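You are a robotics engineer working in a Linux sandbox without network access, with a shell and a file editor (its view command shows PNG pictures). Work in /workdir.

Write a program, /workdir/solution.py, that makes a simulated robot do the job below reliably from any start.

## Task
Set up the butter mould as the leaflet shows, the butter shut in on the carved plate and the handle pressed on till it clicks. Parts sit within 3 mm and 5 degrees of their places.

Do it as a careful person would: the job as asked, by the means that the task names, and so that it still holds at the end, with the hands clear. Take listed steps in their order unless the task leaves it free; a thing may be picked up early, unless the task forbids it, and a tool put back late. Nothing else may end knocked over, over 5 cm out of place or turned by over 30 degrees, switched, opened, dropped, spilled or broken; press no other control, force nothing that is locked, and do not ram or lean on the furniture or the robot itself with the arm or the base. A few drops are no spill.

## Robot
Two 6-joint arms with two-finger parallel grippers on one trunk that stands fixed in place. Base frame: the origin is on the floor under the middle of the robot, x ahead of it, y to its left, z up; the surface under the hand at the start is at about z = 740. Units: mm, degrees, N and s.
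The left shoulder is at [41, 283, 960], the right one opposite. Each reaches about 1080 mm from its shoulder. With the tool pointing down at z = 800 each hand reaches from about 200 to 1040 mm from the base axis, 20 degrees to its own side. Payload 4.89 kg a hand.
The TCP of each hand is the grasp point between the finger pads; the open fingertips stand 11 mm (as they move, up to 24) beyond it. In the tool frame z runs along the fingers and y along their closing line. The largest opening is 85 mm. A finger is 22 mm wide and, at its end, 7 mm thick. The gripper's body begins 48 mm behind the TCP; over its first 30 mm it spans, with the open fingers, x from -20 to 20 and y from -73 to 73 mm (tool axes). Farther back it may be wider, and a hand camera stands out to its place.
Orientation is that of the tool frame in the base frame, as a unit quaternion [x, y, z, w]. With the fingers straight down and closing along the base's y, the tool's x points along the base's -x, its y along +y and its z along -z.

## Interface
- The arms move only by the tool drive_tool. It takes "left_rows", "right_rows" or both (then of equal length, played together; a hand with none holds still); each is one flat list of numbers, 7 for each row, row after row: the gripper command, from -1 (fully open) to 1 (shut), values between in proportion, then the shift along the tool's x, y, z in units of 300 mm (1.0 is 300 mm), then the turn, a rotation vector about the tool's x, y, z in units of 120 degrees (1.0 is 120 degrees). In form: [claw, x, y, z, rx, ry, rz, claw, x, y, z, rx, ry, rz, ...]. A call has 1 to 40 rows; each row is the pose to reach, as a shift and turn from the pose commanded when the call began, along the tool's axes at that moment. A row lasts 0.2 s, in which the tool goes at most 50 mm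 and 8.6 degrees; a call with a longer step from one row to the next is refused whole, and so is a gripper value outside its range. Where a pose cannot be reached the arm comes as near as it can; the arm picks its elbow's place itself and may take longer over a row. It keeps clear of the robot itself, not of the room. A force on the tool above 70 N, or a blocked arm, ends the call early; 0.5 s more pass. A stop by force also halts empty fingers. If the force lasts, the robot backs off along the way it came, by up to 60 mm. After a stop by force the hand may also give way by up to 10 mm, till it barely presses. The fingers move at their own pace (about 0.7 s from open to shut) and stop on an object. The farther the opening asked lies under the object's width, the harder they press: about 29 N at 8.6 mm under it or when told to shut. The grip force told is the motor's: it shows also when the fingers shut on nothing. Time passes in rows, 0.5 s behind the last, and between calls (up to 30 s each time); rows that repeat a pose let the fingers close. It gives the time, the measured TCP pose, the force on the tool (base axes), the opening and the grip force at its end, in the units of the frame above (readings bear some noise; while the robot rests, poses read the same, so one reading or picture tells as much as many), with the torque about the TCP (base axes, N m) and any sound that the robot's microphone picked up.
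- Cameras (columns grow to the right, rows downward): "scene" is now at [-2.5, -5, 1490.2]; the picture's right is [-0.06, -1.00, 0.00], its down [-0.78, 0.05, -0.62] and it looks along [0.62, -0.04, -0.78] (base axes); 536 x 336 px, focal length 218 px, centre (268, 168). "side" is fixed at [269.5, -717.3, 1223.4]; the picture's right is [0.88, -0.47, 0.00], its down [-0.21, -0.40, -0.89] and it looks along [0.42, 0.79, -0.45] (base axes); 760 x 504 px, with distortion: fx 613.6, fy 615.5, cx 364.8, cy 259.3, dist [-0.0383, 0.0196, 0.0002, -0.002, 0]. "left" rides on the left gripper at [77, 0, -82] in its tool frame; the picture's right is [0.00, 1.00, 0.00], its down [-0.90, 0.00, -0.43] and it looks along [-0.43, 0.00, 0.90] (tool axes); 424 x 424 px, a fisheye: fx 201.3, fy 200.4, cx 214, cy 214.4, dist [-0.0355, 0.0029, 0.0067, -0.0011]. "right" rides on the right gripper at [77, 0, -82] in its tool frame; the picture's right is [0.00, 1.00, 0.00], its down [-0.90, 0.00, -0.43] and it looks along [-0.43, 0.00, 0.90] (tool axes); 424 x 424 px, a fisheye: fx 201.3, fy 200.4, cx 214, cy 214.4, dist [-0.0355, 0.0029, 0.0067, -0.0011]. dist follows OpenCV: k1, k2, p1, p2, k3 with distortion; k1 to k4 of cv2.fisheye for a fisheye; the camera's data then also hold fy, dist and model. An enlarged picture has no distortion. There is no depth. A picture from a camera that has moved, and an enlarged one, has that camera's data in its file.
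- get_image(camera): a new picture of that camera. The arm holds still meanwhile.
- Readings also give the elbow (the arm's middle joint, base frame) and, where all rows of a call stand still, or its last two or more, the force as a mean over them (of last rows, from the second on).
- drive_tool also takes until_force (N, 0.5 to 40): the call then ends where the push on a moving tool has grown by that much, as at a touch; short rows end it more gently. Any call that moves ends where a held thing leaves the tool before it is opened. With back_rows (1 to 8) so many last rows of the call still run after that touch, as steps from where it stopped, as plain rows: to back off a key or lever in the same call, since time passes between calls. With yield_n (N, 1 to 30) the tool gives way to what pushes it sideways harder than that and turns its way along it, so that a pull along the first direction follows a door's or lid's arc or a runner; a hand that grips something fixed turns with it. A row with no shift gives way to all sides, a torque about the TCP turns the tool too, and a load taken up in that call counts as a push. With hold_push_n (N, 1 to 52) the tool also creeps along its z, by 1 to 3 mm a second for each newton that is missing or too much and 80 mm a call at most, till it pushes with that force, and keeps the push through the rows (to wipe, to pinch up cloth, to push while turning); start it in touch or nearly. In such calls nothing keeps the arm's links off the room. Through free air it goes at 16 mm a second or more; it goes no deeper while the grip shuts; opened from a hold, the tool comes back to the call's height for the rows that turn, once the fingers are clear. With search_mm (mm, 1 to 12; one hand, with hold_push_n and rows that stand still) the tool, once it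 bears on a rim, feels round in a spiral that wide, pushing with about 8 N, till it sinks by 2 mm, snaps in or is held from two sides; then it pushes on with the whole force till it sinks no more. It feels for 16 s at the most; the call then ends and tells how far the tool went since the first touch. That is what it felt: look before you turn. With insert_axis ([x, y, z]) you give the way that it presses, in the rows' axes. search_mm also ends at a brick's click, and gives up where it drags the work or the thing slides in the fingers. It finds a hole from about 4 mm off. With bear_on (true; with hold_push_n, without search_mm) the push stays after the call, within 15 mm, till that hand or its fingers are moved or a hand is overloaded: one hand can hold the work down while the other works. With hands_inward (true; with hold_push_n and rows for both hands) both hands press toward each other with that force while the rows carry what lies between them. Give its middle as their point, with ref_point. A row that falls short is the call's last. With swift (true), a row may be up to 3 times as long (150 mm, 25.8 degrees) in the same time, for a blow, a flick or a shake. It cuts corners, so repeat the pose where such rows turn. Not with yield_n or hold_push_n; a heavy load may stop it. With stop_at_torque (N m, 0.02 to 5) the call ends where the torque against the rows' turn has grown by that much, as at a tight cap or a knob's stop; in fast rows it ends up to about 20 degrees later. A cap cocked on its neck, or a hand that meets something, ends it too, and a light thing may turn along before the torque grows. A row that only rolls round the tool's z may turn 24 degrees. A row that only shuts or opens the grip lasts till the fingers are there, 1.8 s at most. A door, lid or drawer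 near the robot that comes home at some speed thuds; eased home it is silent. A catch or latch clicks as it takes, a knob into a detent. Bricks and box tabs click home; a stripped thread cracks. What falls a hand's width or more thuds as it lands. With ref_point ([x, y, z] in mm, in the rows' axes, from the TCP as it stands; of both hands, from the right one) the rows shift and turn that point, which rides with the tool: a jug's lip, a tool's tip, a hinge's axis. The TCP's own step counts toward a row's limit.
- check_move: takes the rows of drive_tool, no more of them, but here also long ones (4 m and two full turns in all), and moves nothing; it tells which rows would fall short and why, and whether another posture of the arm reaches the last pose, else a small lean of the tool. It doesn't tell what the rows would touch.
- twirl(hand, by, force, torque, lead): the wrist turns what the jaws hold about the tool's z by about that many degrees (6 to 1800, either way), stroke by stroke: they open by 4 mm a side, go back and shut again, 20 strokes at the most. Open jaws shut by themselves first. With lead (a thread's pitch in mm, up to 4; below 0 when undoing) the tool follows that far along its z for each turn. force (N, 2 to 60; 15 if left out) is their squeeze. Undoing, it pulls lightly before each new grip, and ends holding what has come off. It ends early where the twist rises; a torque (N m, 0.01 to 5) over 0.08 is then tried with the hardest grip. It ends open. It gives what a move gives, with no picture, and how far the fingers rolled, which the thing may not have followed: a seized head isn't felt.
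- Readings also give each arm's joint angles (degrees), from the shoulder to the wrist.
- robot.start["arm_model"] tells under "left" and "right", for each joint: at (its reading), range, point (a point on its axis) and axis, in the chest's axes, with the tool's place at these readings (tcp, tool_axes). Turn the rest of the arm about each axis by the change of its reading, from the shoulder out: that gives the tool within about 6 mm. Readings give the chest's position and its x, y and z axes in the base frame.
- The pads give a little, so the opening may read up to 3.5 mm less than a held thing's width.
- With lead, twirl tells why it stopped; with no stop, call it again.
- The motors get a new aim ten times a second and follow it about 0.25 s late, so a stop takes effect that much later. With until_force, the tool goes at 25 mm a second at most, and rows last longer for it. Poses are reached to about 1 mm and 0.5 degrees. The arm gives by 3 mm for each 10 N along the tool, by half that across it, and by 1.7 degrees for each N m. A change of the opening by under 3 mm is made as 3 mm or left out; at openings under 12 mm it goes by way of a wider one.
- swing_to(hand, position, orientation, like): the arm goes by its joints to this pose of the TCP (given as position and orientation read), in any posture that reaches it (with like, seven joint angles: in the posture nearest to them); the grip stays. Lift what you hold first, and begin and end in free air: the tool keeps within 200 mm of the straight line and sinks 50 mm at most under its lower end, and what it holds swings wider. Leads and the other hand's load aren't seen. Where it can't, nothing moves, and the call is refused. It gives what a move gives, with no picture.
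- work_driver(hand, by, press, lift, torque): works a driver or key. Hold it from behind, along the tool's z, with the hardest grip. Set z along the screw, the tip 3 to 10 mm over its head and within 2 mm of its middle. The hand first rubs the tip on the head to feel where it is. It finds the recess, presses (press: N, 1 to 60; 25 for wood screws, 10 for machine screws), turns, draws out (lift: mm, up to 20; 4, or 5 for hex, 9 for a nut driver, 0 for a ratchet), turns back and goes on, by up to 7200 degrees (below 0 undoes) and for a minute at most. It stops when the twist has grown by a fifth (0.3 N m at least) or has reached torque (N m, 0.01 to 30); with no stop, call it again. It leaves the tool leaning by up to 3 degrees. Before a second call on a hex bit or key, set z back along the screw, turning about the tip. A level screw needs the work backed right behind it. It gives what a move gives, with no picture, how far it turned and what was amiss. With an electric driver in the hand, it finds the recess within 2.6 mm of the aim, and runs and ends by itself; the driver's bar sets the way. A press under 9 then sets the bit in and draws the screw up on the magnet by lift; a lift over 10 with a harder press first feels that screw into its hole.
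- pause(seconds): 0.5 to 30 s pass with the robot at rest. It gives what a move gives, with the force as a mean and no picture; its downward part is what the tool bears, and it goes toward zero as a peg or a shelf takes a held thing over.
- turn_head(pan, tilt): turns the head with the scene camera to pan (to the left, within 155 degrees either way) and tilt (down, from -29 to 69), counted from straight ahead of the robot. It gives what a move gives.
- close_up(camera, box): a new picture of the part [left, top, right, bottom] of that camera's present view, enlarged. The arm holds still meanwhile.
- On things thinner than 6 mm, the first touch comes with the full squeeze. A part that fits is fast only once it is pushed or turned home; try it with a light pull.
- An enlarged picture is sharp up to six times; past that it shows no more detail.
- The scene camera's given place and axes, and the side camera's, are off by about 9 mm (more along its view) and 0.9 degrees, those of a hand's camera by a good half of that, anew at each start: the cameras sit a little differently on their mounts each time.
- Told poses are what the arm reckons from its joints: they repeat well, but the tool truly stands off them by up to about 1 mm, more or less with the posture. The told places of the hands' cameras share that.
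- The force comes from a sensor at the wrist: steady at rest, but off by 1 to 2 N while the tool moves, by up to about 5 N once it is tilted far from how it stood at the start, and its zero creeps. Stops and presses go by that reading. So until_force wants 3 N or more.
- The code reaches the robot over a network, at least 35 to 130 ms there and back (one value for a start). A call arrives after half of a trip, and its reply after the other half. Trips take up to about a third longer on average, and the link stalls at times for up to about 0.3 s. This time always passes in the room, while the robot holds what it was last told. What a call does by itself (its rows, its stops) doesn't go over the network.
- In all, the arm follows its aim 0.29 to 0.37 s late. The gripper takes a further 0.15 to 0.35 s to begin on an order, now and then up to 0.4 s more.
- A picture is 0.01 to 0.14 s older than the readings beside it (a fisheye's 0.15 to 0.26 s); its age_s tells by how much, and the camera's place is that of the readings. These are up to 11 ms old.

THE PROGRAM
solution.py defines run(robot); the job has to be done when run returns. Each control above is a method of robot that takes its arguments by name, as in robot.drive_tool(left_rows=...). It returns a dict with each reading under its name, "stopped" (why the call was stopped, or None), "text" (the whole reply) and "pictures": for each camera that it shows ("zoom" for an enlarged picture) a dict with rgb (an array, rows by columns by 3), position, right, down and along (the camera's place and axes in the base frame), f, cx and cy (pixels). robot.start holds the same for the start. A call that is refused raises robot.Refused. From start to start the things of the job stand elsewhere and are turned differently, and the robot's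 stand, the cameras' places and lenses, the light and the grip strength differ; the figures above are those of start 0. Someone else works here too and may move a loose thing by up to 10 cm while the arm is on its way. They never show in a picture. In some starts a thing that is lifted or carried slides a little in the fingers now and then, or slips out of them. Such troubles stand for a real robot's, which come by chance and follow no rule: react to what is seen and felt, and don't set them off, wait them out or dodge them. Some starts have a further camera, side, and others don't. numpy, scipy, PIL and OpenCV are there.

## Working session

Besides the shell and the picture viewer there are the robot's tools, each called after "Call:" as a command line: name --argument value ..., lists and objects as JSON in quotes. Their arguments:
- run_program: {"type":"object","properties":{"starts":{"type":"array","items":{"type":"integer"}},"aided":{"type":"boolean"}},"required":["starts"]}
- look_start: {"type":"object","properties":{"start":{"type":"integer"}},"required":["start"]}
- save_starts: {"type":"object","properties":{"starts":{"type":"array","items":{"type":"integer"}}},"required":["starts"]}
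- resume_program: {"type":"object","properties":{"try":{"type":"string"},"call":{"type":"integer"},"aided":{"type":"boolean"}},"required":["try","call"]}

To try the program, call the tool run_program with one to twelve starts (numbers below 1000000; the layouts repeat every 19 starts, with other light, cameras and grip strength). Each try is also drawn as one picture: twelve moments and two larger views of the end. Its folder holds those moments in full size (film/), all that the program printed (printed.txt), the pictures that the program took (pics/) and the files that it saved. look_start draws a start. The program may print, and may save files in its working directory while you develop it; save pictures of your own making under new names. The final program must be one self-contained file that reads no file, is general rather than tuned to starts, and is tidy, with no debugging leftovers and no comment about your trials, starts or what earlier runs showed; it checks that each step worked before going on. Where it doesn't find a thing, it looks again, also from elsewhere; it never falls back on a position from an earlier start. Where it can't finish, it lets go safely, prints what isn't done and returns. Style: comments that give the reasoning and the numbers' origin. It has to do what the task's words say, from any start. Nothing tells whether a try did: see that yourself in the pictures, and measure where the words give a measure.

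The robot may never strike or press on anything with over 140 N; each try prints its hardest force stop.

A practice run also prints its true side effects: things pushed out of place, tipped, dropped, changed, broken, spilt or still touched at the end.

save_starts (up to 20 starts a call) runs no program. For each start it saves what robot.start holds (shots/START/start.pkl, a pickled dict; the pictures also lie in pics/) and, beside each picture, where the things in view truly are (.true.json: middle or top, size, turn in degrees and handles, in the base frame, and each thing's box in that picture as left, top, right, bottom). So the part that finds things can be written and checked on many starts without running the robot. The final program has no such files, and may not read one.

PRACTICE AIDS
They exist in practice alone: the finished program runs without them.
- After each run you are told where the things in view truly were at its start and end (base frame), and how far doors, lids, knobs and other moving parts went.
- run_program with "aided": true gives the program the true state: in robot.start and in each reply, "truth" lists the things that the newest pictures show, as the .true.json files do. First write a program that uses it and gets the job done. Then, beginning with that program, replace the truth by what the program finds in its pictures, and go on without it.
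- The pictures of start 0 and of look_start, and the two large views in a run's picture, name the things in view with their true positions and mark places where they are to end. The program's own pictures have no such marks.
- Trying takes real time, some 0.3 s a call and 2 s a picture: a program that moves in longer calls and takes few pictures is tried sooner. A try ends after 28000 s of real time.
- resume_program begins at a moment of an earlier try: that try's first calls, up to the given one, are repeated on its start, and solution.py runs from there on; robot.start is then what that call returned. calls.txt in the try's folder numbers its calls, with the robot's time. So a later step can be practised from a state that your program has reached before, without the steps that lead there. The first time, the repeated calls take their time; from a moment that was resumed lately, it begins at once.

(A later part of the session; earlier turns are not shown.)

```bash
cd /workdir && cat src/g_work.py
```

```text
# ---------------------------------------------------------------- the job

# A long side has half a mm of play lengthwise. If one corner catches the groove's end, it turns in the fingers
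# and jams. So it dips the other corner in first, slides that to its end of the groove, and only then comes level.
CORNER = pose((-75, 0, -34))
DIP = [CORNER @ pose((along, 0, up), turn(Y, -tilt)) @ inv(CORNER)
       for along, up, tilt in ((4, 15, 4), (4, 5, 4), (-2, 5, 4), (-2, 5, 0), (0, 4, 0))]


class Job(Workplace):
    """Puts the parts in their seats, in the leaflet's order."""

    clicked = False

    def seat_of(self, part):
        """In the base frame. The presser has 1 mm of play, and the handle has to follow it."""
        if part.kind is PRESSER_HANDLE:
            presser = self.parts[self.parts.index(part) - 1]
            return moved(self.slab @ part.seat, (presser.T - self.slab @ presser.seat)[:3, 3] * (1, 1, 0))
        return self.slab @ part.seat

    def in_seat(self, part, higher=0.0, wider=0.0):
        """Within the task's 3 mm and 5 degrees; the pictures tell this to about 0.5 mm."""
        seat = self.slab @ part.seat
        x, y, z = (part.T - seat)[:3, 3]
        if part.kind.soft:
            # Between the walls only the butter's top shows, and faintly. It has to be below theirs, 12 mm higher up;
            # the presser's height will then tell whether it lies flat.
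            z = apply(part.T, BUTTER.hull)[:, 2].max() - apply(seat, BUTTER.hull)[:, 2].max()
            return np.hypot(x, y) < 7 and -7 < z < max(12, 6 + higher)
        return np.hypot(x, y) < 3 + wider and -3 < z < 3 + higher and part.kind.degrees(part.T, seat) < 5

    def planner(self, part):
        return Planner(part.kind, part.T, self.seat_of(part), Room(self.things(part)), self.free_spots(part))

    def plan(self, part):
        transfers = self.planner(part).transfers(self.hands_for(part.T[:3, 3]))
        for transfer in itertools.islice((transfer for transfer in transfers if part.untried(transfer.pick)), 40):
            self.call_out(transfer.hand)
            if transfer.hand.can_follow(backed(transfer.pick, APPROACH), transfer.pick):
                return transfer
        return None

    def shove(self, part):
        """Pushes a part that is hemmed in, or out of reach, with shut fingers to where it can be taken."""
        for hand, start, shift in self.planner(part).shoves(self.hands_for(part.T[:3, 3])):
            if part.untried(start):
                hand.asked = 0
                part.missed += (start,)
                self.travel(hand, backed(start, APPROACH))
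                # No part takes more than 2 N to slide.
                if not hand.feel(start, moved(start, shift + 12 * unit(shift)), newtons=5):
                    part.T = moved(part.T, shift)
                return hand.go(backed(moved(hand.aim, -3 * unit(shift)), APPROACH))
        raise Trouble(f"there is no way to take the {part.kind.name}")

    # ---- taking

    def pick_up(self, part, transfer):
        hand, kind, others = transfer.hand, part.kind, self.things(part)
        hand.asked, part.T = transfer.opening, transfer.pick @ transfer.held
        part.missed += (transfer.pick,)
        self.travel(hand, backed(transfer.pick, APPROACH))
        # The last look is by the hand that grips, and shows whether the part has been moved meanwhile.
        views = [hand.view(kind.shape.around(part.T, 10))]
        T = fit(views, kind.shape, part.T, others, (2, 2, 1, 1, 1, 0.01 if kind.round else 1.5), 4, np.eye(3))
        if certainty(views, kind, T, others) < 0.85:
            raise Trouble(f"the {kind.name} is no longer where it was")
        part.T, part.home, pick = T, T, T @ inv(transfer.held)
        if hand.feel(backed(pick, APPROACH - 8), pick, newtons=8, step=5):
            if apart(hand.pose, pick)[0] > 3:
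                raise Trouble(f"the fingers met something on their way to the {kind.name}")
            hand.go(backed(hand.aim, 3), rest=False)
        hand.width = transfer.width
        if kind.soft:
            hand.grip_softly(transfer.span)
        else:
            hand.grip(max(0, transfer.width - 10))       # the squeeze is at its full from 8.6 mm under the width
        if not hand.holds() or hand.gap > transfer.span + 3:
            raise Trouble(f"the fingers did not close on the {kind.name} as they should")
        hand.load, hand.held, part.missed = part, transfer.held, ()
        hand.go(moved(hand.aim, LIFT * Z), step=12)
        self.sight_load(hand, transfer.roll)

    def sight_load(self, hand, roll=0):
        """Finds how the part sits in the fingers. Between the pads it can only slide and turn in their plane,
        unless they met it askew by this roll, which their squeeze may have undone."""
        part, kind = hand.load, hand.load.kind
        shape, others = kind.shape, self.things(part)
        if kind.soft and abs(hand.gap - 45) < 4:
            shape = butter(hand.gap)         # it is as narrow as the fingers squeeze it
        views = [hand.view(shape.around(hand.pose @ hand.held, 15))]
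        tool, (place, R) = hand.pose, (hand.held[:3, 3], hand.held[:3, :3])
        starts = (tool @ pose(R=turn(Y, pitch)) @ pose(place, turn(X, share * roll) @ R)
                  for pitch in (0, -4, 4, -8, 8, -13, 13, -19, 19) for share in ((0, 0.5, 1) if roll else (0,)))
        slid = sorted((slide(views, shape, T, others, tool[:3, [0, 2]].T, 14) for T in starts), key=lambda s: -s[0])
        freedom = (5, 0.7, 5, 1, 6, 1) if abs(R[1]).max() > 0.997 and not roll else (5, 3, 5, 8, 6, 3)
        fits = [fit(views, shape, T, others, freedom, 3, tool[:3, :3])
                for T in (tool @ hand.held, *(T for _, T in slid[:5]))]
        # A slide is the exception, a turn all the more, so they have to show in edges and colour.
        T = max(fits, key=lambda T: evidence(views, shape, T, others)[1] + 60 * colour_match(views, kind, T, others)
                - np.dot((0.3, 1), apart(T, tool @ hand.held)))
        if support(views, shape, T, others) < 0.45:
            raise Trouble(f"the {kind.name} is not in the fingers as it was")
        part.T, hand.held = T, inv(tool) @ T

    # ---- setting down

    def carry(self, hand, to_seat, up):
        """Takes the load to over its seat or a free spot, and gives the pose that it is to have there."""
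        part, kind, planner = hand.load, hand.load.kind, self.planner(hand.load)
        goals = planner.goals(hand, to_seat, up, hand.held, hand.gap, hand.aim, SLACK)
        if not to_seat:
            # Best is a pose from which the next step can be taken, and no use the one that it came from.
            goals = [T for T in itertools.islice(goals, 24) if not kind.alike(T, part.home, 30, 20)]
            goals = itertools.chain((T for T in goals if planner.leads_on(T, self.hands, False)), goals)
        for goal in goals:
            above = moved(goal @ inv(hand.held), (to_seat * kind.entry + HOVER) * Z)
            if to_seat or hand.can_follow(above):
                self.travel(hand, above)
                return goal
        raise Trouble(f"the {kind.name} can't be set down as it is held")

    def set_down(self, hand, up):
        """Sets the load on a free spot, with this side up."""
        part, goal = hand.load, self.carry(hand, False, up)
        with suppress(Trouble):
            self.sight_load(hand)
        place = goal @ inv(hand.held)
        fall = self.planner(part).fall(place, hand.gap, 3 * SLACK) or 0
        # Butter would be dented by a push that the wrist can feel, so it goes by sight alone.
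        hand.feel(moved(place, (fall + (0.5 if part.kind.soft else -3)) * Z), newtons=4)
        part.T = goal
        hand.let_go()

    def insert(self, hand, up):
        """Lowers the load into its seat by sight, and tries again from just above if it stops short."""
        part, kind = hand.load, hand.load.kind
        way_round = inv(self.seat_of(part)) @ self.carry(hand, True, up)

        def sight():
            """The tool's pose with the part in its seat."""
            self.sight_load(hand)
            self.sight_slab(hand, [hand.view(SLAB.around(self.slab, 6))], self.things())
            return self.seat_of(part) @ way_round @ inv(hand.held)

        place = sight()
        # Slots and chamfers catch a part from 2 mm off, so these nudges cover errors of twice that.
        for nudge in ((0, 0, 0), (0, 0, 0), (1.5, 1.5, 0), (-1.5, -1.5, 0), (1.5, -1.5, 0), (-1.5, 1.5, 0)):
            above = moved(place, (kind.entry + 6) * Z)
            hand.go(moved(hand.aim, max(0, above[2, 3] - hand.aim[2, 3]) * Z), above, step=15)
            place = moved(sight(), nudge)
            fall = self.planner(part).fall(place, hand.gap, kind.fall + SLACK)
            if fall is None:
                break
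            way = ([place @ hand.held @ T @ inv(hand.held) for T in DIP] if kind is LONG_SIDE
                   else [moved(place, (kind.entry + 3) * Z)])
            # The butter and what goes on top of it are only laid down; the rest is pushed home.
            hand.feel(*way, moved(place, (fall if kind.fall else -2.5) * Z),
                      newtons=4 if kind.fall or kind.round else 10)
            place = sight()
            # The handle's bore is too close a fit for the arm. Once it is on the peg's chamfer, it finds its own way.
            if self.in_seat(part, higher=11.5 if kind.round else fall):
                part.T = self.seat_of(part) @ way_round
                return hand.let_go()
        raise Trouble(f"the {kind.name} did not go into its seat")

    def recover(self):
        """After a trouble: sets down what is still held, and takes the hand back into free air."""
        hand = self.busy
        if hand is None:
            return
        with suppress(Trouble):
            if hand.load:
                hand.go(moved(hand.aim, HOVER * Z), step=15)
                self.set_down(hand, resting_side(hand.load.kind, hand.load.T[2, :3]))
                return
        with suppress(Trouble):
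            if hand.load:
                hand.feel(moved(hand.aim, ((self.slab - hand.aim)[2, 3] + TABLE_Z) * Z), newtons=4)
        with suppress(Trouble):
            hand.let_go()

    # ---- the whole

    def put_in(self, part):
        """Looks, takes and sets down, till the part is seen in its seat. An overturned wall needs four rounds."""
        part.done = False
        for _ in range(16):
            try:
                if not self.slab_seen:
                    self.follow_slab()
                if not self.find(part):
                    break
                # Before it clicks, the handle stands 1.5 mm higher on its peg, and the presser is yet to be centred.
                if self.in_seat(part, higher=1.5 * part.kind.round, wider=2 * part.kind.round):
                    part.T, part.done = self.seat_of(part) if part.kind.soft else part.T, True
                    return
                if transfer := self.plan(part):
                    self.pick_up(part, transfer)
                    (self.insert if transfer.to_seat else self.set_down)(transfer.hand, transfer.up)
                else:
                    self.shove(part)
            except Trouble as trouble:
                print(f"Looking again, as {trouble}.")
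                self.recover()
        raise Trouble(f"the {part.kind.name} could not be put in its seat")

    def press(self, handle):
        """The click takes 17 N. Butter gives way to that slowly, so the press is a short one with shut fingers.

        The arm gives 3 mm for each 10 N and lags its aim, hence the depth that is asked."""
        above = pose(handle.T[:3, 3] + (21 + tip_reach(0) + 12) * Z, DOWN)
        hand = self.hands_for(above[:3, 3])[0]
        hand.asked = 0
        self.travel(hand, above)
        for depth in (18, 21, 24):
            if not hand.feel(moved(above, -18 * Z), newtons=3, step=2):
                break
            hand.settle()
            touch = moved(above, (hand.pose - above)[2, 3] * Z)
            hand.drive([moved(touch, -depth * Z)] * 2 + [moved(touch, Z)] * 3)
            self.clicked = "snap" in hand.reply["text"]
            hand.go(above, step=15)
            if self.clicked:
                return
        raise Trouble("the handle did not click")

    def square_up(self):
        """The butter lands with a bounce, and may then keep the walls leaning by 2 degrees. Closing the fingers on
        the long sides, to 1 mm under the 68 that these span, stands them upright and centres what is between them."""
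        hand = self.hands_for(self.slab[:3, 3])[0]
        self.call_out(hand)
        # The fingertips reach 7 mm down the walls, which leaves the palm 6 mm above the handle.
        place = pose((0, 0, 56 - 7 + tip_reach(67)), tool_down(np.copysign(90, yaw_of(hand.aim))))
        hand.asked = 67 + RELEASE
        self.travel(hand, backed(self.slab @ place, APPROACH))
        self.sight_slab(hand, [hand.view(SLAB.around(self.slab, 6))], self.things())
        if not hand.feel(self.slab @ place, newtons=4):
            hand.grip(67)
        hand.let_go()

    def centre_butter(self):
        """Lengthwise the butter has 1.5 mm of play and the short ends 1 mm more, which leaves little of the 3 mm
        allowed. So the side of the shut fingers eases each end inward through its play, and the butter with it."""
        hand = self.busy
        hand.asked, R = 0, tool_down(np.copysign(90, yaw_of(hand.aim)))
        for side in (-1, 1):
            # An end's outer face is 56 mm from the middle, and half a finger is 11 wide. It is pushed where the
            # slots hold it, from 30 mm up, so that it doesn't tip.
            start, end = (self.slab @ pose((0, side * (56 + 11 + gap), 30 + tip_reach(0)), R) for gap in (5, -1.5))
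            self.travel(hand, backed(start, APPROACH))
            hand.feel(start, end, newtons=4)
            hand.go(start, backed(start, APPROACH), step=20, rest=False)

    def astray(self):
        """The parts that are put in and in sight, but no longer in their seats."""
        views = self.look(apply(self.slab, (0, 0, 45)), 80, BEARINGS)
        with suppress(Trouble):
            self.sight_slab(self.busy, views, self.things())
        astray = []
        for part in self.parts:
            if part.done and part.kind not in (CARVED_PLATE, BUTTER_PAT):
                shape, others = part.kind.shape, self.things(part)
                part.T = best_fit(views, shape, (part.T, self.slab @ part.seat), others, freedom=(2,) * 6, reach=3)
                if support(views, shape, part.T, others) < 0.4 or not self.in_seat(part):
                    astray.append(part)
        return astray

    def work(self):
        for hand in self.hands:
            self.park(hand)
        self.find_slab()
        self.take_stock()
        for part in self.parts:
            if part.kind is BUTTER_PAT:
                # This is the last moment at which a wall can still be put right.
                for wall in self.astray():
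                    self.put_in(wall)
            if part.kind is MOULD_PRESSER:
                self.square_up()
            self.put_in(part)
        self.press(self.parts[-1])
        self.square_up()
        self.centre_butter()
        for part in self.astray():
            part.done = False

    def finish(self):
        """Leaves the hands empty and clear, and tells what is not done."""
        if self.busy:
            if self.busy.load:
                self.recover()
            with suppress(Trouble):
                self.park(self.busy)
        undone = [f"the {part.kind.name} is not in its seat" for part in self.parts if not part.done]
        undone += [] if self.clicked else ["the handle is not pressed on"]
        print(f"Not done: {'; '.join(undone)}." if undone else "The mould is set up and the handle has clicked.")


def run(robot):
    job = Job(robot)
    try:
        job.work()
    except (Trouble, robot.Refused) as trouble:
        print(f"Stopping, as {trouble}.")
    job.finish()
```

```bash
cd /workdir && cat src/c_vision.py
```

```text
# ---------------------------------------------------------------- pictures and model fitting

def camera_axes(picture):
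    axes = np.array([picture["right"], picture["down"], picture["along"]]).T
    return Rotation.from_matrix(axes).as_matrix()


def project(lens, camera, points):
    """Pixels of base-frame points, for a plain or a fisheye lens; far outside for those behind it."""
    x, y, z = (points @ axis - camera[:3, 3] @ axis for axis in camera[:3, :3].T)
    if lens.get("model") == "fisheye":
        radius = np.hypot(x, y) + 1e-9
        theta = np.arctan2(radius, z)
        scale = theta * np.polyval(np.r_[lens["dist"][::-1], 1], theta ** 2) / radius
    else:
        scale = 1 / np.maximum(z, 1e-3)
    return np.stack([x * scale * lens["f"] + lens["cx"], y * scale * lens.get("fy", lens["f"]) + lens["cy"]], -1)


def sample(image, pixels, how=cv2.INTER_LINEAR):
    return cv2.remap(image, pixels.astype(np.float32), None, how, borderMode=cv2.BORDER_REPLICATE)


def blur(image, sigma):
    return cv2.GaussianBlur(image, (0, 0), sigma)


def contrast_image(rgb):
    """Brightness and two colour ratios; shadows leave the ratios alone, so real edges count more."""
    r, g, b = cv2.split(blur(rgb.astype(np.float32), 0.8))
    light = (r + g + b) / 3
    gain = 150 / (light + 30)
    return cv2.merge([light, blur((r - g) * gain, 0.6) * 1.5, blur(((r + g) / 2 - b) * gain, 0.6)])


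def edge_field(image, sigma, floor):
    """Edge direction as (cos, sin) of its doubled angle; the length saturates above this contrast."""
    smooth = blur(image, sigma)
    gx, gy = (cv2.Sobel(smooth, -1, dx, 1 - dx, scale=sigma / 8) for dx in (1, 0))
    xx, yy, xy = dot(gx, gx), dot(gy, gy), dot(gx, gy)
    return cv2.merge([xx - yy, 2 * xy]) / (xx + yy + floor ** 2)[..., None]


def whitest(rgb):
    """What a camera takes for white: the slab fills over 3 % of a picture, and wood and butter lack blue."""
    colours = rgb[::3, ::3].reshape(-1, 3)
    return np.median(colours[colours.min(1) >= np.percentile(colours.min(1), 97)], 0)


class View:
    """An undistorted picture, the place of its camera, the hand that was in it, and its white."""

    def __init__(self, picture, camera, hand=(), white=None):
        self.lens, self.camera, self.hand = picture, camera, list(hand)
        self.rgb = picture["rgb"]
        self.white = whitest(self.rgb) if white is None else white
        self.image = contrast_image(self.rgb)
        self.fields, self.tints = {}, {}

    @property
    def eye(self):
        return self.camera[:3, 3]

    def pixels(self, points):
        return project(self.lens, self.camera, points)

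    def inside(self, pixels, margin=3):
        (height, width), u, v = self.rgb.shape[:2], pixels[..., 0], pixels[..., 1]
        return (u > margin) & (v > margin) & (u < width - 1 - margin) & (v < height - 1 - margin)

    def scale(self, point):
        """Pixels to the mm at this point."""
        return self.lens["f"] / max(20.0, (point - self.eye) @ self.camera[:3, 2])

    def field(self, sigma):
        sigma = float(np.clip(round(sigma), 1, 6))
        if sigma not in self.fields:
            self.fields[sigma] = edge_field(self.image, sigma, 2.5)
        return self.fields[sigma]

    def tint(self, colour):
        """How well each pixel matches the colour, from 0 to 1."""
        if colour not in self.tints:
            r, g, b = cv2.split(np.log(blur(self.rgb.astype(np.float32), 1.0) / self.white + 0.01))
            # Where the picture is overexposed, red is the first to be cut off, and may truly be stronger.
            r = np.where(self.rgb[..., 0] > 245, np.maximum(r, g + colour[0][0]), r)
            miss = sum(((value - np.clip(value, *span)) / slack) ** 2
                       for value, span, slack in zip((r - g, b - g, g), colour, (0.05, 0.09, 0.25)))
            self.tints[colour] = np.exp(-miss).astype(np.float32)
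        return self.tints[colour]

    def only(self, colour):
        """The same view with no edges but those about this colour."""
        view = copy.copy(self)
        view.image, view.fields = cv2.merge([100 * self.tint(colour)] * 3), {}
        return view

    @cached_property
    def rays(self):
        """For each pixel, how far it looks to the right and down."""
        rows, columns = np.indices(self.rgb.shape[:2], np.float32)
        return np.float32([columns - self.lens["cx"], rows - self.lens["cy"]]) / np.float32(self.lens["f"])

    @cached_property
    def unhindered(self):
        """1 for the pixels that look past the hand."""
        rays = cv2.resize(np.dstack([*self.rays, np.ones_like(self.rays[0])]), (50, 50))
        free = ~hidden(self.hand, apply(self.camera, 300 * rays.reshape(-1, 3)), self.eye, 1.0)
        return cv2.resize(free.reshape(50, 50).astype(np.float32), self.rgb.shape[1::-1])

    def shows(self, points, others=()):
        """Which of the points are in the picture and not hidden."""
        return (self.inside(self.pixels(points)) & ~hidden(others, points, self.eye, -0.5)
                & ~hidden(self.hand, points, self.eye, 1.0))

    def edges(self, shape, T, others=()):
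        """The shape's edge samples that show: points, their normals in the picture, which are outline."""
        s = shape.samples
        points = apply(T, s[:, :3])
        along, n1, n2 = (s[:, i:i + 3] @ T[:3, :3].T for i in (3, 6, 9))
        ray = unit(self.eye - points)
        f1, f2 = dot(n1, ray), dot(n2, ray)
        outline = (f1 > 0) != (f2 > 0)
        # A crease beside a face seen at a glancing angle merges with the outline next to it.
        keep = outline | ((np.minimum(f1, f2) > 0.2) & (s[:, 13] == 0))
        # A rounded edge shows where the ray grazes it, or as a crease half way round it.
        graze = unit(np.cross(along, ray))
        out = np.where(outline[:, None], graze * np.sign(dot(graze, n1 + n2))[:, None], unit(n1 + n2))
        points += s[:, 12:13] * (out - n1 - n2)
        keep &= self.inside(self.pixels(points))
        points, along, out, outline = points[keep], along[keep], out[keep], outline[keep]
        keep = self.shows(points, others) & ~hidden([(shape, T)], points + 1.3 * out, self.eye, 0)
        points = points[keep]
        tangent = unit(self.pixels(points + along[keep]) - self.pixels(points))
        return points, tangent[:, ::-1] * (-1, 1), outline[keep]

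    def find_edges(self, pixels, normals, reach):
        """Offset (pixels) and contrast of the best edge within reach across each expected one."""
        step = max(0.5, reach / 24)
        offsets = np.arange(-np.ceil(reach / step) - 2, np.ceil(reach / step) + 2.5) * step
        line = pixels[:, None] + offsets[:, None] * normals[:, None]
        tangent = normals[:, None, ::-1] * (-1, 1)
        profile = sum(sample(self.image, line + k * tangent) for k in (-3, -1.5, 0, 1.5, 3)) / 5
        slope = np.linalg.norm(profile[:, 2:] - profile[:, :-2], axis=2) / (2 * step)
        before, here, after = slope[:, :-2], slope[:, 1:-1], slope[:, 2:]
        offsets = offsets[2:-2]
        merit = np.sqrt(here) * np.exp(-(offsets / reach) ** 2) * ((here >= before) & (here > after))
        best = np.arange(len(pixels)), merit.argmax(1)
        a, b, c = before[best], here[best], after[best]
        vertex = np.clip(0.5 * (a - c) / np.minimum(a - 2 * b + c, -1e-6), -1, 1)
        return offsets[best[1]] + vertex * step, b * (merit[best] > 0)

    def misfit(self, shape, T, others, reach):
        """For each edge sample: point, gradient, offset (mm) to the edge seen, weight, outline or not.

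        The gradient tells how the offset shrinks as the point moves."""
        points, normals, outline = self.edges(shape, T, others)
        if not len(points):
            return points, points, *np.zeros((2, 0)), outline
        pixels, scale = self.pixels(points), self.scale(T[:3, 3])
        offset, contrast = self.find_edges(pixels, normals, max(2.0, reach * scale))
        gradient = np.stack([dot(self.pixels(points + 0.1 * axis) - pixels, normals)
                             for axis in np.eye(3)], 1) / (0.1 * scale)
        # Grain and wood figure give slopes of 1 to 2 levels a pixel, a true edge 3 and far more.
        weight = np.clip((contrast - 1) / 2, 0, 1)
        return points, gradient, offset / scale, weight, outline


def robust(offset, weight, outline, reach):
    """Least-squares weights: creases are less exact than outlines, and far offsets are other edges."""
    return weight * np.where(outline, 1, 0.3) / (1 + (offset / (0.3 * reach)) ** 2) ** 2


def edge_scores(views, shape, T, others, moves, sigma):
    """For each small move (shift and rotation vector in base axes), how well the edges match the blurred pictures'."""
    total, count = np.zeros(len(moves)), 0.0
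    for view in views:
        points, normals, outline = view.edges(shape, T, others)
        if len(points):
            thin = slice(None, None, 1 + len(points) // 120)
            points, (nx, ny), weight = points[thin], normals[thin].T, np.where(outline[thin], 1, 0.4)
            pixels = view.pixels(points + moves[:, None, :3] + np.cross(moves[:, None, 3:], points - T[:3, 3]))
            found = sample(view.field(sigma * view.scale(T[:3, 3])), pixels)
            total += (dot(found, np.c_[nx * nx - ny * ny, 2 * nx * ny]) * view.inside(pixels)) @ weight
            count += weight.sum()
    return total / (count + 5)


def slide(views, shape, T, others, directions, reach, step=2.0):
    """Tries all shifts along two directions; gives the best edge score and its pose."""
    span = np.arange(-reach, reach + 0.1, step)
    shifts = grid(span, span) @ np.array(directions)
    scores = edge_scores(views, shape, T, others, np.c_[shifts, 0 * shifts], 0.4 * step)
    scores -= 0.05 * np.linalg.norm(shifts, axis=1) / reach
    return scores.max(), moved(T, shifts[scores.argmax()])


def fit_flat(views, shape, T, others=()):
    """The pose of a thing that lies level, within 60 mm and about 5 degrees of T."""
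    _, T = max((slide(views, shape, T @ pose(R=turn(Z, yaw)), others, (X, Y), 60, 4) for yaw in (-3, 0, 3)),
               key=lambda pair: pair[0])
    return fit(views, shape, T, others, freedom=(9, 9, 0.1, 0.02, 0.02, 3), reach=6)


def home_in(views, shape, T, others):
    """Betters a rough pose: tries moves at random, each round about the best of the round before."""
    chance, spread = np.random.default_rng(0), np.diag(np.r_[4, 4, 5, np.radians([8, 8, 8])] ** 2)
    for sigma in (2.0, 1.5, 1.2, 1.0, 0.8):
        moves = chance.multivariate_normal(np.zeros(6), spread, 600)
        best = moves[np.argsort(edge_scores(views, shape, T, others, moves, sigma))[-20:]]
        move, spread = best.mean(0), np.cov(best.T) + 0.1 * spread
        T = pose(T[:3, 3] + move[:3], twist(move)[:3, :3] @ T[:3, :3])
    return T


def evidence(views, shape, T, others=(), within=0.7):
    """The share of the outline that lies on picture edges, and a count of all edges for and against."""
    found, outlined, count = 0.0, 0, 0.0
    for view in views:
        _, _, offset, weight, outline = view.misfit(shape, T, others, 2 * within)
        miss = np.abs(offset) / max(within, 1 / view.scale(T[:3, 3]))
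        found, outlined = found + weight[outline & (miss < 1)].sum(), outlined + outline.sum()
        count += (1.7 * weight * np.exp(-miss ** 2) - 0.7) @ np.where(outline, 1, 0.5)
    return found / max(outlined, 15), count


def support(views, shape, T, others=(), within=0.7):
    return evidence(views, shape, T, others, within)[0]


def colour_match(views, kind, T, others=()):
    """How well the colour where the part should show is its own, from 0 to 1."""
    points, values = apply(T, kind.shape.core), []
    for view in views:
        shown = points[view.shows(points, others)]
        if len(shown):
            values += list(sample(view.tint(kind.colour), view.pixels(shown)[None])[0])
    return sum(values) / max(len(values), 5)


def certainty(views, kind, T, others):
    """Up to 1.3; under 0.85 the part is not there. Gloss and shade can spoil the colour, so it counts less."""
    return support(views, kind.shape, T, others) + 0.3 * colour_match(views, kind, T, others)


def fit(views, shape, T, others=(), freedom=(20, 20, 20, 20, 20, 20), reach=5.0, axes=None):
    """Draws the shape onto the pictures' edges (Gauss-Newton) and gives its pose.

    freedom: the expected errors of T along and about its own or the given axes, in mm and degrees."""
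    basis = np.kron(np.eye(2), np.eye(3) if axes is None else T[:3, :3].T @ axes)
    stiffness = basis / np.r_[freedom[:3], np.radians(freedom[3:])] ** 2 @ basis.T
    start = T
    for reach in np.geomspace(reach, 1.0, 9):
        H, b = stiffness.copy(), -stiffness @ untwist(inv(start) @ T)
        for view in views:
            points, gradient, offset, weight, outline = view.misfit(shape, T, others, reach)
            gradient = gradient @ T[:3, :3]
            J = np.c_[gradient, np.cross(into(T, points), gradient)]
            weighted = J.T * robust(offset, weight, outline, reach) / (0.6 * reach) ** 2
            H, b = H + weighted @ J, b + weighted @ offset
        T = T @ twist(np.linalg.solve(H, b))
    return T


def best_fit(views, shape, starts, others, **how):
    """The best of the fits from these starts; among things side by side, one may settle on a neighbour's edge."""
    return max((fit(views, shape, T, others, **how) for T in starts),
               key=lambda T: evidence(views, shape, T, others)[1])


def fit_mount(views, slab):
    """Finds how a hand camera sits on its mount, and the level slab's pose, from views of the slab."""
    told, masks = [view.camera for view in views], [view.only(WHITE) for view in views]
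    # Expected errors: 5 mm (10 along the view) and 0.6 degrees for the mount; the slab is level.
    stiffness = np.diag(1 / np.r_[5, 5, 10, [0.01] * 3, 30, 30, 30, 1e-5, 1e-5, 0.2] ** 2)
    x = np.zeros(12)
    for reach in np.r_[np.geomspace(45, 1, 18), 1]:
        H, b = stiffness.copy(), -stiffness @ x
        T = slab @ twist(x[6:])
        # From afar the edges of the racks would pass for the slab's, so at first only white counts.
        for view, camera in zip(masks if reach > 5 else views, told):
            view.camera = camera @ twist(x[:6])
            points, gradient, offset, weight, outline = view.misfit(SLAB, T, (), reach)
            J = []
            for frame, sign in ((view.camera, -1), (T, 1)):
                local = sign * gradient @ frame[:3, :3]
                J += [local, np.cross(into(frame, points), local)]
            J = np.hstack(J)
            weighted = J.T * robust(offset, weight, outline, reach) / (0.6 * reach) ** 2
            H, b = H + weighted @ J, b + weighted @ offset
        x += np.linalg.solve(H, b)
    return twist(x[:6]), slab @ twist(x[6:])


# ---------------------------------------------------------------- searching pictures for a part

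STOREY = 38 / 3     # mm; the tops of table, board, racks and slab are about this far above each other
CELLS = 2           # to a storey; rounded to these, a pose is within the 4 mm that home_in can make up for
CELL = STOREY / CELLS


def buried(things, points):
    """How deep each point lies in any of these things, and not in a groove or slot of theirs."""
    hollows = [(HOLLOWS[shape], T) for shape, T in things if shape in HOLLOWS]
    return np.minimum(depth_in(things, points), -depth_in(hollows, points))


class Lattice:
    """What several views tell of each point of a block of space: edges by their direction, and colour."""

    def __init__(self, views, others, corner, size):
        self.views, self.size, self.known, self.count = [], size, {}, 0
        # z runs slowest, so that a shift of the whole lattice is a slice of its flat array.
        layer = corner + CELL * grid([0], np.arange(size[1]), np.arange(size[0]))[:, ::-1]
        self.taken = np.ravel([buried(others, layer + z * CELL * Z) > CELL for z in range(size[2])])
        for view in views:
            free, scale = view.unhindered, view.scale(layer.mean(0) + 30 * Z)
            pixels = np.array([view.pixels(layer + z * CELL * Z) for z in range(size[2])], np.float32)
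            seen = (sample(free, pixels) > 0.5) & view.inside(pixels)
            # The edges of what is known already would pass for those of the part that is sought.
            fresh = np.ones_like(free)
            for shape, T in others:
                for pixel in view.pixels(view.edges(shape, T, [thing for thing in others if thing[0] is not shape])[0]):
                    cv2.circle(fresh, np.round(pixel).astype(int), round(2.5 * scale), 0, -1)
            self.count += seen.astype(np.float32)
            self.views.append((view, np.where(seen[..., None], pixels + 0.5, -1).astype(np.int16),
                               view.field(scale) * fresh[..., None], 2 * round(0.6 * CELL * scale) + 1))

    def agreed(self, images, chance):
        """Up to 100 where all views that see a point show a thing there; below 0 where few do."""
        total = sum(cv2.remap(image, pixels, None, cv2.INTER_NEAREST)
                    for image, (_, pixels, _, _) in zip(images, self.views))
        share = total / np.maximum(self.count, 1)
        return (50 * (share ** 2 - chance) * np.minimum(self.count, 2)).astype(np.int16).ravel()

    def colour(self, colour):
        """A part can't be inside another thing, however much the leaflet's drawings look like it."""
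        return np.where(self.taken, np.int16(-300), self.agreed([view.tint(colour) for view, *_ in self.views], 0.5))

    def edges(self, directions):
        """For each direction, the edges that run about that way."""
        keys = np.round(2.4 * directions / np.abs(directions).max(1, keepdims=True)).astype(int)
        keys = [max(tuple(a), tuple(b)) for a, b in zip(keys.tolist(), (-keys).tolist())]
        for key in set(keys) - set(self.known):
            images = []
            for view, _, field, spread in self.views:
                x, y, z = np.float32(key @ view.camera[:3, :3])
                u, v = x - view.rays[0] * z, y - view.rays[1] * z
                match = (field[..., 0] * (v * v - u * u) - field[..., 1] * 2 * u * v) / (u * u + v * v + 1e-6)
                images.append(cv2.dilate(np.maximum(match, 0), np.ones((spread, spread))))
            self.known[key] = self.agreed(images, 0.2)
        return [self.known[key] for key in keys]

    def index(self, points):
        """Where in the flat arrays these offsets from the corner lie."""
        return (np.round(points / CELL).astype(int) @ (1, self.size[0], self.size[0] * self.size[1])).tolist()


@cache
def attitudes(kind, tilt):
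    """The ways that a part can be turned up to this tilt, in steps that move its ends by two cells."""
    step = min(15, np.degrees(2 * CELL / np.linalg.norm(kind.shape.points, axis=1).max()))
    angles = [(yaw, -rise, roll) for rise in np.linspace(0, 90, round(90 / step) + 1)
              for roll in ([0] if kind.round else range(0, 360, 15))
              for yaw in np.arange(0, 360 if rise else 180, step / max(np.cos(np.radians(rise)), 0.01))]
    turns = Rotation.from_euler("ZYX", angles, degrees=True).as_matrix()
    if kind.round:
        return np.vstack([turns @ turn(Y, 90), turns @ turn(Y, -90)])
    return turns[turns[:, 2, 2] > np.cos(np.radians(tilt)) - 1e-6]


def candidates(views, kind, others, foot, radius, levels=1, tilt=180):
    """Rough poses of a part, the likeliest first. Its lowest point is within the radius of the foot,
    on that level or one of the next higher ones."""
    shape, turns = kind.shape, attitudes(kind, tilt)
    half, span = int(np.linalg.norm(shape.points, axis=1).max() / CELL) + 1, 2 * int(radius / CELL) + 1
    width, height = span + 2 * half, int(np.ptp(turns[:, 2] @ shape.hull.T, axis=1).max() / CELL) + 2
    corner = foot - CELL * (width // 2) * (X + Y)
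    lattice = Lattice(views, others, corner, (width, width, CELLS * levels + height))
    colour, eye = lattice.colour(kind.colour), unit(np.mean([view.eye for view in views], 0) - foot)
    # Each sample stands for about 7 mm of edge, and the colour counts as much as 140 mm of it.
    samples = shape.samples[np.diff(np.cumsum(shape.lengths) // 7, prepend=0) > 0]
    points, along, n1, n2 = (samples[:, i:i + 3] for i in (0, 3, 6, 9))
    directions, which = np.unique(np.round(along, 3), axis=0, return_inverse=True)
    core, found = shape.core[np.linspace(0, len(shape.core) - 1, 20).astype(int)], []
    for R in turns:
        f1, f2 = n1 @ (eye @ R), n2 @ (eye @ R)
        shown = (np.maximum(f1, f2) > 0.1) & (np.abs(along @ (eye @ R)) < 0.95)
        shown &= (samples[:, 13] == 0) | (np.minimum(f1, f2) < 0.1)
        middle = np.array([half * CELL, half * CELL, -(shape.hull @ R[2]).min()])
        edges = lattice.edges(directions @ R.T)
        score = np.zeros((levels, span * width), np.int16)
        for channel, at in zip([edges[i] for i in which[shown]] + [colour] * len(core),
                               lattice.index(np.vstack([points[shown], core]) @ R.T + middle)):
            score += channel[at:at + CELLS * levels * width ** 2].reshape(levels, -1)[:, :span * width]
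        score = score.reshape(levels, span, width)[..., :span]
        level, y, x = np.unravel_index(score.argmax(), score.shape)
        found.append((score[level, y, x], pose(corner + middle + CELL * np.array([x, y, CELLS * level]), R)))
    taken = []
    for _, T in sorted(found, key=lambda pair: -pair[0]):
        if not any(kind.alike(T, U, 12, 20) for U in taken):
            taken.append(T)
            yield T


def sticks_in(shape, T, others, slack=4.5):
    """Whether the part would run through something."""
    return (np.mean(buried(others, apply(T, shape.core)) > slack / 2) > 0.08
            or buried(others, apply(T, shape.points)).max() > slack)


def would_rest(shape, T, others, slack=4.5):
    """Whether the part's centre of mass is over what it touches. On the steep leaflet there are only drawings."""
    points, centre = apply(T, shape.points), apply(T, shape.core.mean(0))
    ground = [thing for thing in others if thing[0] is not LEAFLET]
    touching = points[depth_in(ground, points) > -slack, :2].astype(np.float32)
    return len(touching) > 0 and cv2.pointPolygonTest(cv2.convexHull(touching), centre[:2], True) > -slack


def best_views(views, point, count=3):
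    """The views that show this point largest."""
    showing = [view for view in views if view.inside(view.pixels(point), 25) and view.shows(point[None])[0]]
    return sorted(showing, key=lambda view: -view.scale(point))[:count]


def locate(views, kind, guesses, others):
    """Fits the part at the first guesses; gives the poses that the pictures bear out, the best first."""
    shape, found, enough = kind.shape, [], 40
    for tried, T in enumerate(T for T in itertools.islice(guesses, 300) if not sticks_in(shape, T, others, 10)):
        near = best_views(views, T[:3, 3])
        T = fit(near, shape, home_in(near, shape, T, others), others, reach=3)
        (share, count), colour = evidence(near, shape, T, others), colour_match(near, kind, T, others)
        # It may lean on something that has itself been moved, so a want of support only calls for more proof.
        rests = would_rest(shape, T, others)
        if share + 0.3 * colour > (0.75 if rests else 1.05) and colour > 0.3 and not sticks_in(shape, T, others):
            found.append((count * share * colour * (1 if rests else 0.6), T))
            # A part fitted the wrong way up can have 80 % of its outline on edges, but hardly 90.
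            enough = min(enough, 4 if share > 0.9 and count > 120 else 24)
        if tried >= enough:
            break
    ranked = [T for _, T in sorted(found, key=lambda pair: -pair[0])]
    return [T for i, T in enumerate(ranked) if all(np.linalg.norm((T - U)[:3, 3]) > 20 for U in ranked[:i])]
```

```bash
cd /workdir && cat src/a_geometry.py src/b_things.py
```

```text
"""Sets up the butter mould as its leaflet shows: the carved plate, two long sides, two short ends, the butter,
the presser, and the handle, which is pressed on till it clicks.

Every thing has an edge model, which is fitted to pictures of the hands' cameras. The slab comes first, and also
serves to find how these cameras sit on their mounts. Each part is then looked at, taken, seen in the fingers,
lowered by sight and touch, and looked at again in its seat. One that has been moved or has slipped out is
sought anew, and turned over or pushed free if need be. Units are mm, degrees and N."""

import copy
import itertools
from contextlib import suppress
from dataclasses import dataclass
from functools import cache, cached_property

import cv2
import numpy as np
from scipy.spatial import ConvexHull, cKDTree
from scipy.spatial.transform import Rotation

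# ---------------------------------------------------------------- poses (4 x 4, mm)

X, Y, Z = np.eye(3)
DOWN = np.diag([-1.0, 1.0, -1.0])        # fingers down, closing along y, camera toward the robot
inv = np.linalg.inv


def turn(axis, degrees):
    return Rotation.from_rotvec(np.radians(degrees) * np.asarray(axis, float)).as_matrix()


def pose(p=(0, 0, 0), R=np.eye(3)):
    T = np.eye(4)
    T[:3, :3], T[:3, 3] = R, p
    return T


def twist(x):
    """The pose for a shift (mm) and a rotation vector (radians)."""
    return pose(x[:3], Rotation.from_rotvec(x[3:]).as_matrix())


def untwist(T):
    return np.r_[T[:3, 3], Rotation.from_matrix(T[:3, :3]).as_rotvec()]


def moved(T, shift):
    return pose(shift) @ T


def backed(tool, distance):
    return tool @ pose((0, 0, -distance))


def apply(T, points):
    return np.asarray(points, float) @ T[:3, :3].T + T[:3, 3]


def into(T, points):
    """Base-frame points in the frame of this pose."""
    return (points - T[:3, 3]) @ T[:3, :3]


def unit(v):
    return v / (np.linalg.norm(v, axis=-1, keepdims=True) + 1e-12)


def dot(a, b):
    return np.einsum("...i,...i", a, b)


def angle(a, b):
    return np.degrees(np.arccos(np.clip(unit(a) @ unit(b), -1, 1)))


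def apart(A, B):
    """Distance (mm) and angle (degrees) between two poses."""
    x = untwist(inv(A) @ B)
    return np.linalg.norm(x[:3]), np.degrees(np.linalg.norm(x[3:]))


def swing(a, b):
    """The least rotation that takes direction a to direction b."""
    axis = np.cross(a, b)
    if np.linalg.norm(axis) < 1e-9:
        axis = np.cross(a, X if abs(a[0]) < 0.9 else Y)
    return turn(unit(axis), angle(a, b))


def tool_down(yaw=0.0, pitch=0.0):
    """Tool axes; a negative pitch leans the hand away from its camera, which then rides on top."""
    return turn(Z, yaw) @ DOWN @ turn(Y, -pitch)


def lean_and_yaw(R):
    """Splits tool axes into a lean from the vertical (rotation vector) and a yaw (degrees)."""
    lean = swing(-Z, R[:, 2])
    flat = lean.T @ R @ DOWN
    return Rotation.from_matrix(lean).as_rotvec(), np.degrees(np.arctan2(flat[1, 0], flat[0, 0]))


def yaw_of(tool):
    return lean_and_yaw(tool[:3, :3])[1]


def line(start, goal, step=45.0, degrees=8.0):
    """Tool poses along a straight line. The yaw never wraps, which keeps the wrist off its stops."""
    (lean0, yaw0), (lean1, yaw1) = lean_and_yaw(start[:3, :3]), lean_and_yaw(goal[:3, :3])
    shift = goal[:3, 3] - start[:3, 3]
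    turning = np.degrees(np.linalg.norm(lean1 - lean0)) + abs(yaw1 - yaw0)
    count = int(np.ceil(max(np.linalg.norm(shift) / step, turning / degrees, 1)))
    return [pose(start[:3, 3] + t * shift, Rotation.from_rotvec(lean0 + t * (lean1 - lean0)).as_matrix()
                 @ tool_down(yaw0 + t * (yaw1 - yaw0))) for t in np.arange(1, count + 1) / count]


def grid(*axes):
    return np.stack(np.meshgrid(*axes, indexing="ij"), -1).reshape(-1, len(axes))


# ---------------------------------------------------------------- shapes

def block(low, high):
    """A convex solid as outward normals and offsets."""
    return np.vstack([np.eye(3), -np.eye(3)]), np.r_[high, np.negative(low)].astype(float)


def wire(low, high, spacing=7.0):
    """Points along the twelve edges of a block."""
    runs = [np.linspace(a, b, int((b - a) / spacing) + 2) for a, b in zip(low, high)]
    return np.vstack([grid(*(run if i == axis else run[[0, -1]] for i, run in enumerate(runs)))
                      for axis in range(3)])


class Shape:
    """A thing's edges, as samples to look for in pictures, and the convex solids that it fills."""

    def __init__(self, spacing=4.0):
        self.samples = np.zeros((0, 14))     # point, direction, both faces' normals, rounding, smooth
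        self.solids, self.lengths, self.spacing = [], [], spacing

    @property
    def points(self):
        return self.samples[:, :3]

    @cached_property
    def core(self):
        """A lattice of points well inside the thing."""
        low, high = self.points.min(0), self.points.max(0)
        lattice = grid(*(np.linspace(a + 3, b - 3, int((b - a) / 6) + 2) for a, b in zip(low, high)))
        return lattice[depth_in([(self, np.eye(4))], lattice) > 2]

    @cached_property
    def hull(self):
        return self.points[ConvexHull(self.points).vertices]

    def around(self, T, margin):
        """The corners of a box about the thing, larger by this margin."""
        return apply(T, grid(*zip(self.points.min(0) - margin, self.points.max(0) + margin)))

    def edge(self, a, b, n1, n2, rounding=0.0, smooth=False):
        a, b = np.array(a, float), np.array(b, float)
        # A wall seen edge-on is placed by its short cross edges alone, so these get more samples.
        length = np.linalg.norm(b - a)
        count = max(5 if length > 9 else 1, round(length / (2.5 if smooth else self.spacing)))
        rows = [np.r_[a + (b - a) * (i + 1) / (count + 1), unit(b - a), n1, n2, rounding, smooth]
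                for i in range(count)]
        self.samples = np.vstack([self.samples, rows])
        self.lengths += [length / count] * count

    def prism(self, outline, width, rounding, undercut=0):
        """Edges of an anticlockwise outline in x and z, drawn out to this width along y.

        With an undercut the two ends count as facing down, so that no camera above sees them."""
        corners = np.array([(x, 0, z) for x, z in outline], float)
        normals = unit(np.cross(Y, np.roll(corners, -1, 0) - corners))
        half = Y * width / 2
        for i, a in enumerate(corners):
            b = corners[(i + 1) % len(corners)]
            for side in (-1, 1):
                self.edge(a + side * half, b + side * half, normals[i], unit(side * Y - undercut * Z), rounding)
            square = np.cross(normals[i - 1], normals[i])[1] < -0.9       # hollows and chamfers are sharp
            self.edge(a - half, a + half, normals[i - 1], normals[i], rounding * square)
        return self

    def box(self, length, width, foot, top, rounding, undercut=0):
        x = length / 2
        self.solids.append(block((-x, -width / 2, foot), (x, width / 2, top)))
        return self.prism([(-x, foot), (x, foot), (x, top), (-x, top)], width, rounding, undercut)

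    def lathe(self, profile, sides=40):
        """A turned body about z from its (radius, z) profile, listed from the foot up."""
        profile = np.array(profile, float)
        steps = np.diff(profile, axis=0)
        slopes = np.vstack([(0, -1), unit(np.c_[steps[:, 1], -steps[:, 0]]), (0, 1)])
        spokes = [turn(Z, a)[:, 0] for a in np.arange(2 * sides) * 180 / sides]

        def at(pair, k):
            return pair[0] * spokes[k % (2 * sides)] + pair[1] * Z

        for i, ring in enumerate(profile):
            for k in range(0, 2 * sides, 2):
                if slopes[i][0] * slopes[i + 1][1] > slopes[i][1] * slopes[i + 1][0]:
                    self.edge(at(ring, k - 1), at(ring, k + 1), at(slopes[i], k), at(slopes[i + 1], k))
                if i:
                    self.edge(at(profile[i - 1], k), at(ring, k), at(slopes[i], k - 1),
                              at(slopes[i], k + 1), smooth=True)
            if i and steps[i - 1][1] > 0:
                normals = np.array([at(slopes[i], k) for k in range(0, 2 * sides, 4)] + [Z, -Z])
                self.solids.append((normals, np.r_[np.full(sides // 2, slopes[i] @ ring),
                                                   ring[1], -profile[i - 1][1]]))
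        return self


def wall(length, height, slot_at, slots_up):
    """A 10 mm board with two chamfered slots, 11 mm wide and 28 mm deep, in its top or bottom edge."""
    x, z = length / 2, height / 2
    a, b, floor, c = slot_at + 5.5, slot_at - 5.5, z - 28, 1.5
    half = np.array([(x, -z), (x, z), (a + c, z), (a, z - c), (a, floor), (b, floor), (b, z - c), (b - c, z)])
    outline = np.vstack([half, half[::-1] * (-1, 1)])
    sign = 1 if slots_up else -1
    shape = Shape().prism(sign * outline, 10, 0.8)
    for x0, x1, z0, z1 in ((-x, x, -z, floor), (-x, -a, floor, z), (-b, b, floor, z), (a, x, floor, z)):
        z0, z1 = sorted((sign * z0, sign * z1))
        shape.solids.append(block((x0, -5, z0), (x1, 5, z1)))
    return shape


def depth_in(things, points):
    """How deep each point lies in any of these (shape, pose) things; outside it is negative."""
    depth = np.full(len(points), -1e3)
    for shape, T in things:
        local = into(T, points).T
        for normals, offsets in shape.solids:
            depth = np.maximum(depth, (offsets[:, None] - normals @ local).min(0))
    return depth


def hidden(things, points, eye, grow):
    """Which points these (shape, pose) things, grown by so many mm, hide from the eye."""
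    result = np.zeros(len(points), bool)
    for shape, T in things:
        start = into(T, points).T
        ray = into(T, eye)[:, None] - start
        for normals, offsets in shape.solids:
            rate = normals @ ray + 1e-9
            cross = (offsets[:, None] + grow - normals @ start) / rate
            result |= np.where(rate < 0, cross, 0).max(0) < np.where(rate > 0, cross, 1).min(0)
    return result


# ---------------------------------------------------------------- the things, by their measured sizes

def tip_reach(gap):
    """How far the fingertips stand beyond the TCP; measured by touching a flat top."""
    return np.interp(gap, (0, 25, 38, 46, 60, 85), (24, 23.8, 22.5, 21.6, 18.8, 10.8))


@cache
def gripper(gap, camera=True):
    """The hand in its own frame, a little oversize: fingertips, linkages, body, wrist and camera."""
    tip, half = tip_reach(gap), gap / 2
    span = 64 + 9 * gap / 85
    blocks = [((-20, -12, -78), (20, 12, -56))]
    blocks += [((-x, -y, -200), (x, y, -78)) for x, y in ((52, 22), (42, 42), (22, 52))]
    for side in (-1, 1):
        for x, inner, outer, z0, z1 in ((11, half, half + 8, tip - 14, tip),
                                        (11, half, half + 14, tip - 38, tip - 14),
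                                        (19, max(half - 6, min(half, 10)), min(half + 38, span), -48, tip - 36),
                                        (20, 12, span, -78, -48)):
            y0, y1 = sorted((side * inner, side * outer))
            blocks.append(((-x, y0, z0), (x, y1, z1)))
    if camera:
        blocks.append(((40, -25, -135), (102, 25, -74)))
    shape = Shape()
    shape.solids = [block(*corners) for corners in blocks]
    shape.samples = np.vstack([wire(*corners) for corners in blocks])
    return shape


def butter(width):
    return Shape().box(89, width, -17, 17, 2.8)


def cuts(*corners):
    """These blocks and their mirror images across x = 0."""
    shape = Shape()
    shape.solids = [(normals * (side, 1, 1), offsets)
                    for normals, offsets in itertools.starmap(block, corners) for side in (-1, 1)]
    return shape


# The slab's frame is the middle of its top, with the grooves along y and x away from the robot.
# Its end faces lie in shade and look like the board, so there its white stops at the upper edge.
SLAB = Shape().box(125, 180, -26, 0, 0, undercut=3)
BOARD_Z, TABLE_Z = -26, -38
PLATE = Shape().box(90, 46, -1, 9, 0.8).box(60, 24, -9, -1, 0.8)
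SIDE = wall(150, 68, 51, True)
END = wall(104, 56, 29, False)
BUTTER = butter(45)
PRESSER = Shape().box(90, 46, -19, 3, 1.5).lathe([(6, 3), (6, 17.5), (4.5, 19)], 20)
HANDLE = Shape().lathe([(13, -21), (13, -3), (19, 4), (19, 15), (12, 21)])


@dataclass(frozen=True)
class Grip:
    """A pair of faces to hold a part by. The closing axis is its y, turned about x and then about z."""
    width: int
    about_x: int = 0
    about_z: int = 0
    middle: int = 0      # the place of the faces' middle along that axis


class Kind:
    """A kind of part. Its frame: x along its length, y across it, z up as it sits in the mould.

    colour: ranges of log(red / green), log(blue / green) and log(green), against the slab's white.
    rests: for each way that it can lie on a flat top, the direction in its frame that then points up.
    entry: how far above its seat it first meets the mould; fall: how far above it may be let go."""

    def __init__(self, name, shape, colour, rests, grips=(), entry=0, fall=0):
        self.name, self.shape, self.colour, self.rests = name, shape, colour, rests
        self.grips, self.entry, self.fall = grips, entry, fall
        self.soft, self.round = shape is BUTTER, shape is HANDLE
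        # The rotations that leave it as it was; a round part's in steps.
        spins = [turn(Z, a) for a in range(0, 360, 15 if self.round else 180)]
        self.likenesses = spins + [R @ turn(X, 180) for R in spins if self.soft]

    def degrees(self, A, B):
        """The angle between two poses of it, as far as it shows."""
        if self.round:
            return angle(A[:3, 2], B[:3, 2])
        cosine = max(np.trace(A[:3, :3].T @ B[:3, :3] @ R) - 1 for R in self.likenesses) / 2
        return np.degrees(np.arccos(np.clip(cosine, -1, 1)))

    def alike(self, A, B, distance, degrees):
        return np.linalg.norm((A - B)[:3, 3]) < distance and self.degrees(A, B) < degrees


WHITE = ((-0.12, 0.12), (-0.15, 0.15), (-0.5, 0.5))
BEECH = ((0.15, 0.33), (-0.58, -0.28), (-1.3, -0.1))
CHERRY = ((0.3, 0.55), (-0.7, -0.28), (-1.8, -0.4))
YELLOW = ((0.0, 0.12), (-0.75, -0.35), (-0.7, 0.3))

MARBLE_SLAB = Kind("slab", SLAB, WHITE, [Z])
CARVED_PLATE = Kind("carved plate", PLATE, CHERRY, [Z, -Z, X, Y],
                    [Grip(46), Grip(10, 90, middle=4), Grip(18, 90)], entry=8)
LONG_SIDE = Kind("long side", SIDE, BEECH, [Z, -Z, X, Y], [Grip(10), Grip(68, 90)], entry=12)
SHORT_END = Kind("short end", END, CHERRY, [Z, -Z, X, Y], [Grip(10), Grip(56, 90)], entry=56)
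# The fingers don't fit between the walls, so butter and presser slide the last bit down between them.
# Where the butter lies tilted, with an edge in the air, it can also be taken across its diagonal.
BUTTER_PAT = Kind("butter", BUTTER, YELLOW, [Z, X, Y],
                  [Grip(45), Grip(34, 90), Grip(53, 37), Grip(53, -37)], entry=46, fall=29)
# Overturned, the presser leans on its peg and a long or a short edge. The peg can be gripped from any side,
# which helps where the hand has no room across the presser.
MOULD_PRESSER = Kind("presser", PRESSER, BEECH, [Z, X, Y, turn(X, 136)[2], turn(Y, 157)[2]],
                     [Grip(46), Grip(22, 90, middle=-8), *(Grip(12, about_z=a) for a in (0, 45, 90, 135))],
                     entry=12, fall=4)
# On its side the handle lies on the rims of its foot and its head, 14 degrees off the level.
PRESSER_HANDLE = Kind("handle", HANDLE, CHERRY, [Z, -Z, turn(Y, 76)[2]], [Grip(38), Grip(26)], entry=16)

# The leaflet's steps in its order, with each part's seat in the slab's frame.
ALONG = turn(Z, 90)
STEPS = [(CARVED_PLATE, pose((0, 0, 1), ALONG)),
         (LONG_SIDE, pose((29, 0, 22), ALONG)), (LONG_SIDE, pose((-29, 0, 22), ALONG)),
         (SHORT_END, pose((0, -51, 28))), (SHORT_END, pose((0, 51, 28))),
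         (BUTTER_PAT, pose((0, 0, 27), ALONG)),
         (MOULD_PRESSER, pose((0, 0, 63), ALONG)),
         (PRESSER_HANDLE, pose((0, 0, 87)))]

# What stands about the mould and is only to be kept clear of. Each has its frame on the table top.
TABLE = Shape(500).box(3000, 3000, -50, 0, 0)
BOARD = Shape(8).box(300, 600, 0, 12, 0)
COUNTER = Shape(8).box(608, 608, 0, 164, 0)
LEAFLET = Shape(8).prism([(0, 0), (182, 0), (182, 260)], 420, 0)
LEAFLET.solids = [(np.array([unit(np.array([-260, 0, 182])), X, Y, -Y, -Z]), np.array([0, 182, 210, 210, 0]))]
# In the board's frame: its two racks, and in their slots the walls in the order of the steps.
RACKS = {Shape().box(108, 172, 12, 24, 0): pose((-60, 200, 0)), Shape().box(108, 126, 12, 24, 0): pose((65, 200, 0))}
# The grooves and the pocket in the slab, and the slots in the racks.
HOLLOWS = {SLAB: cuts(((22, -77, -12), (36, 77, 9)), ((0, -32, -8), (14, 32, 9))),
           **{rack: cuts(((23, -half, 12), (37, half, 33))) for rack, half in zip(RACKS, (78, 55))}}
SLOTS = [pose((x, 200, 12 + z), ALONG) for x, z in ((-30, 34), (-90, 34), (35, 28), (95, 28))]
```

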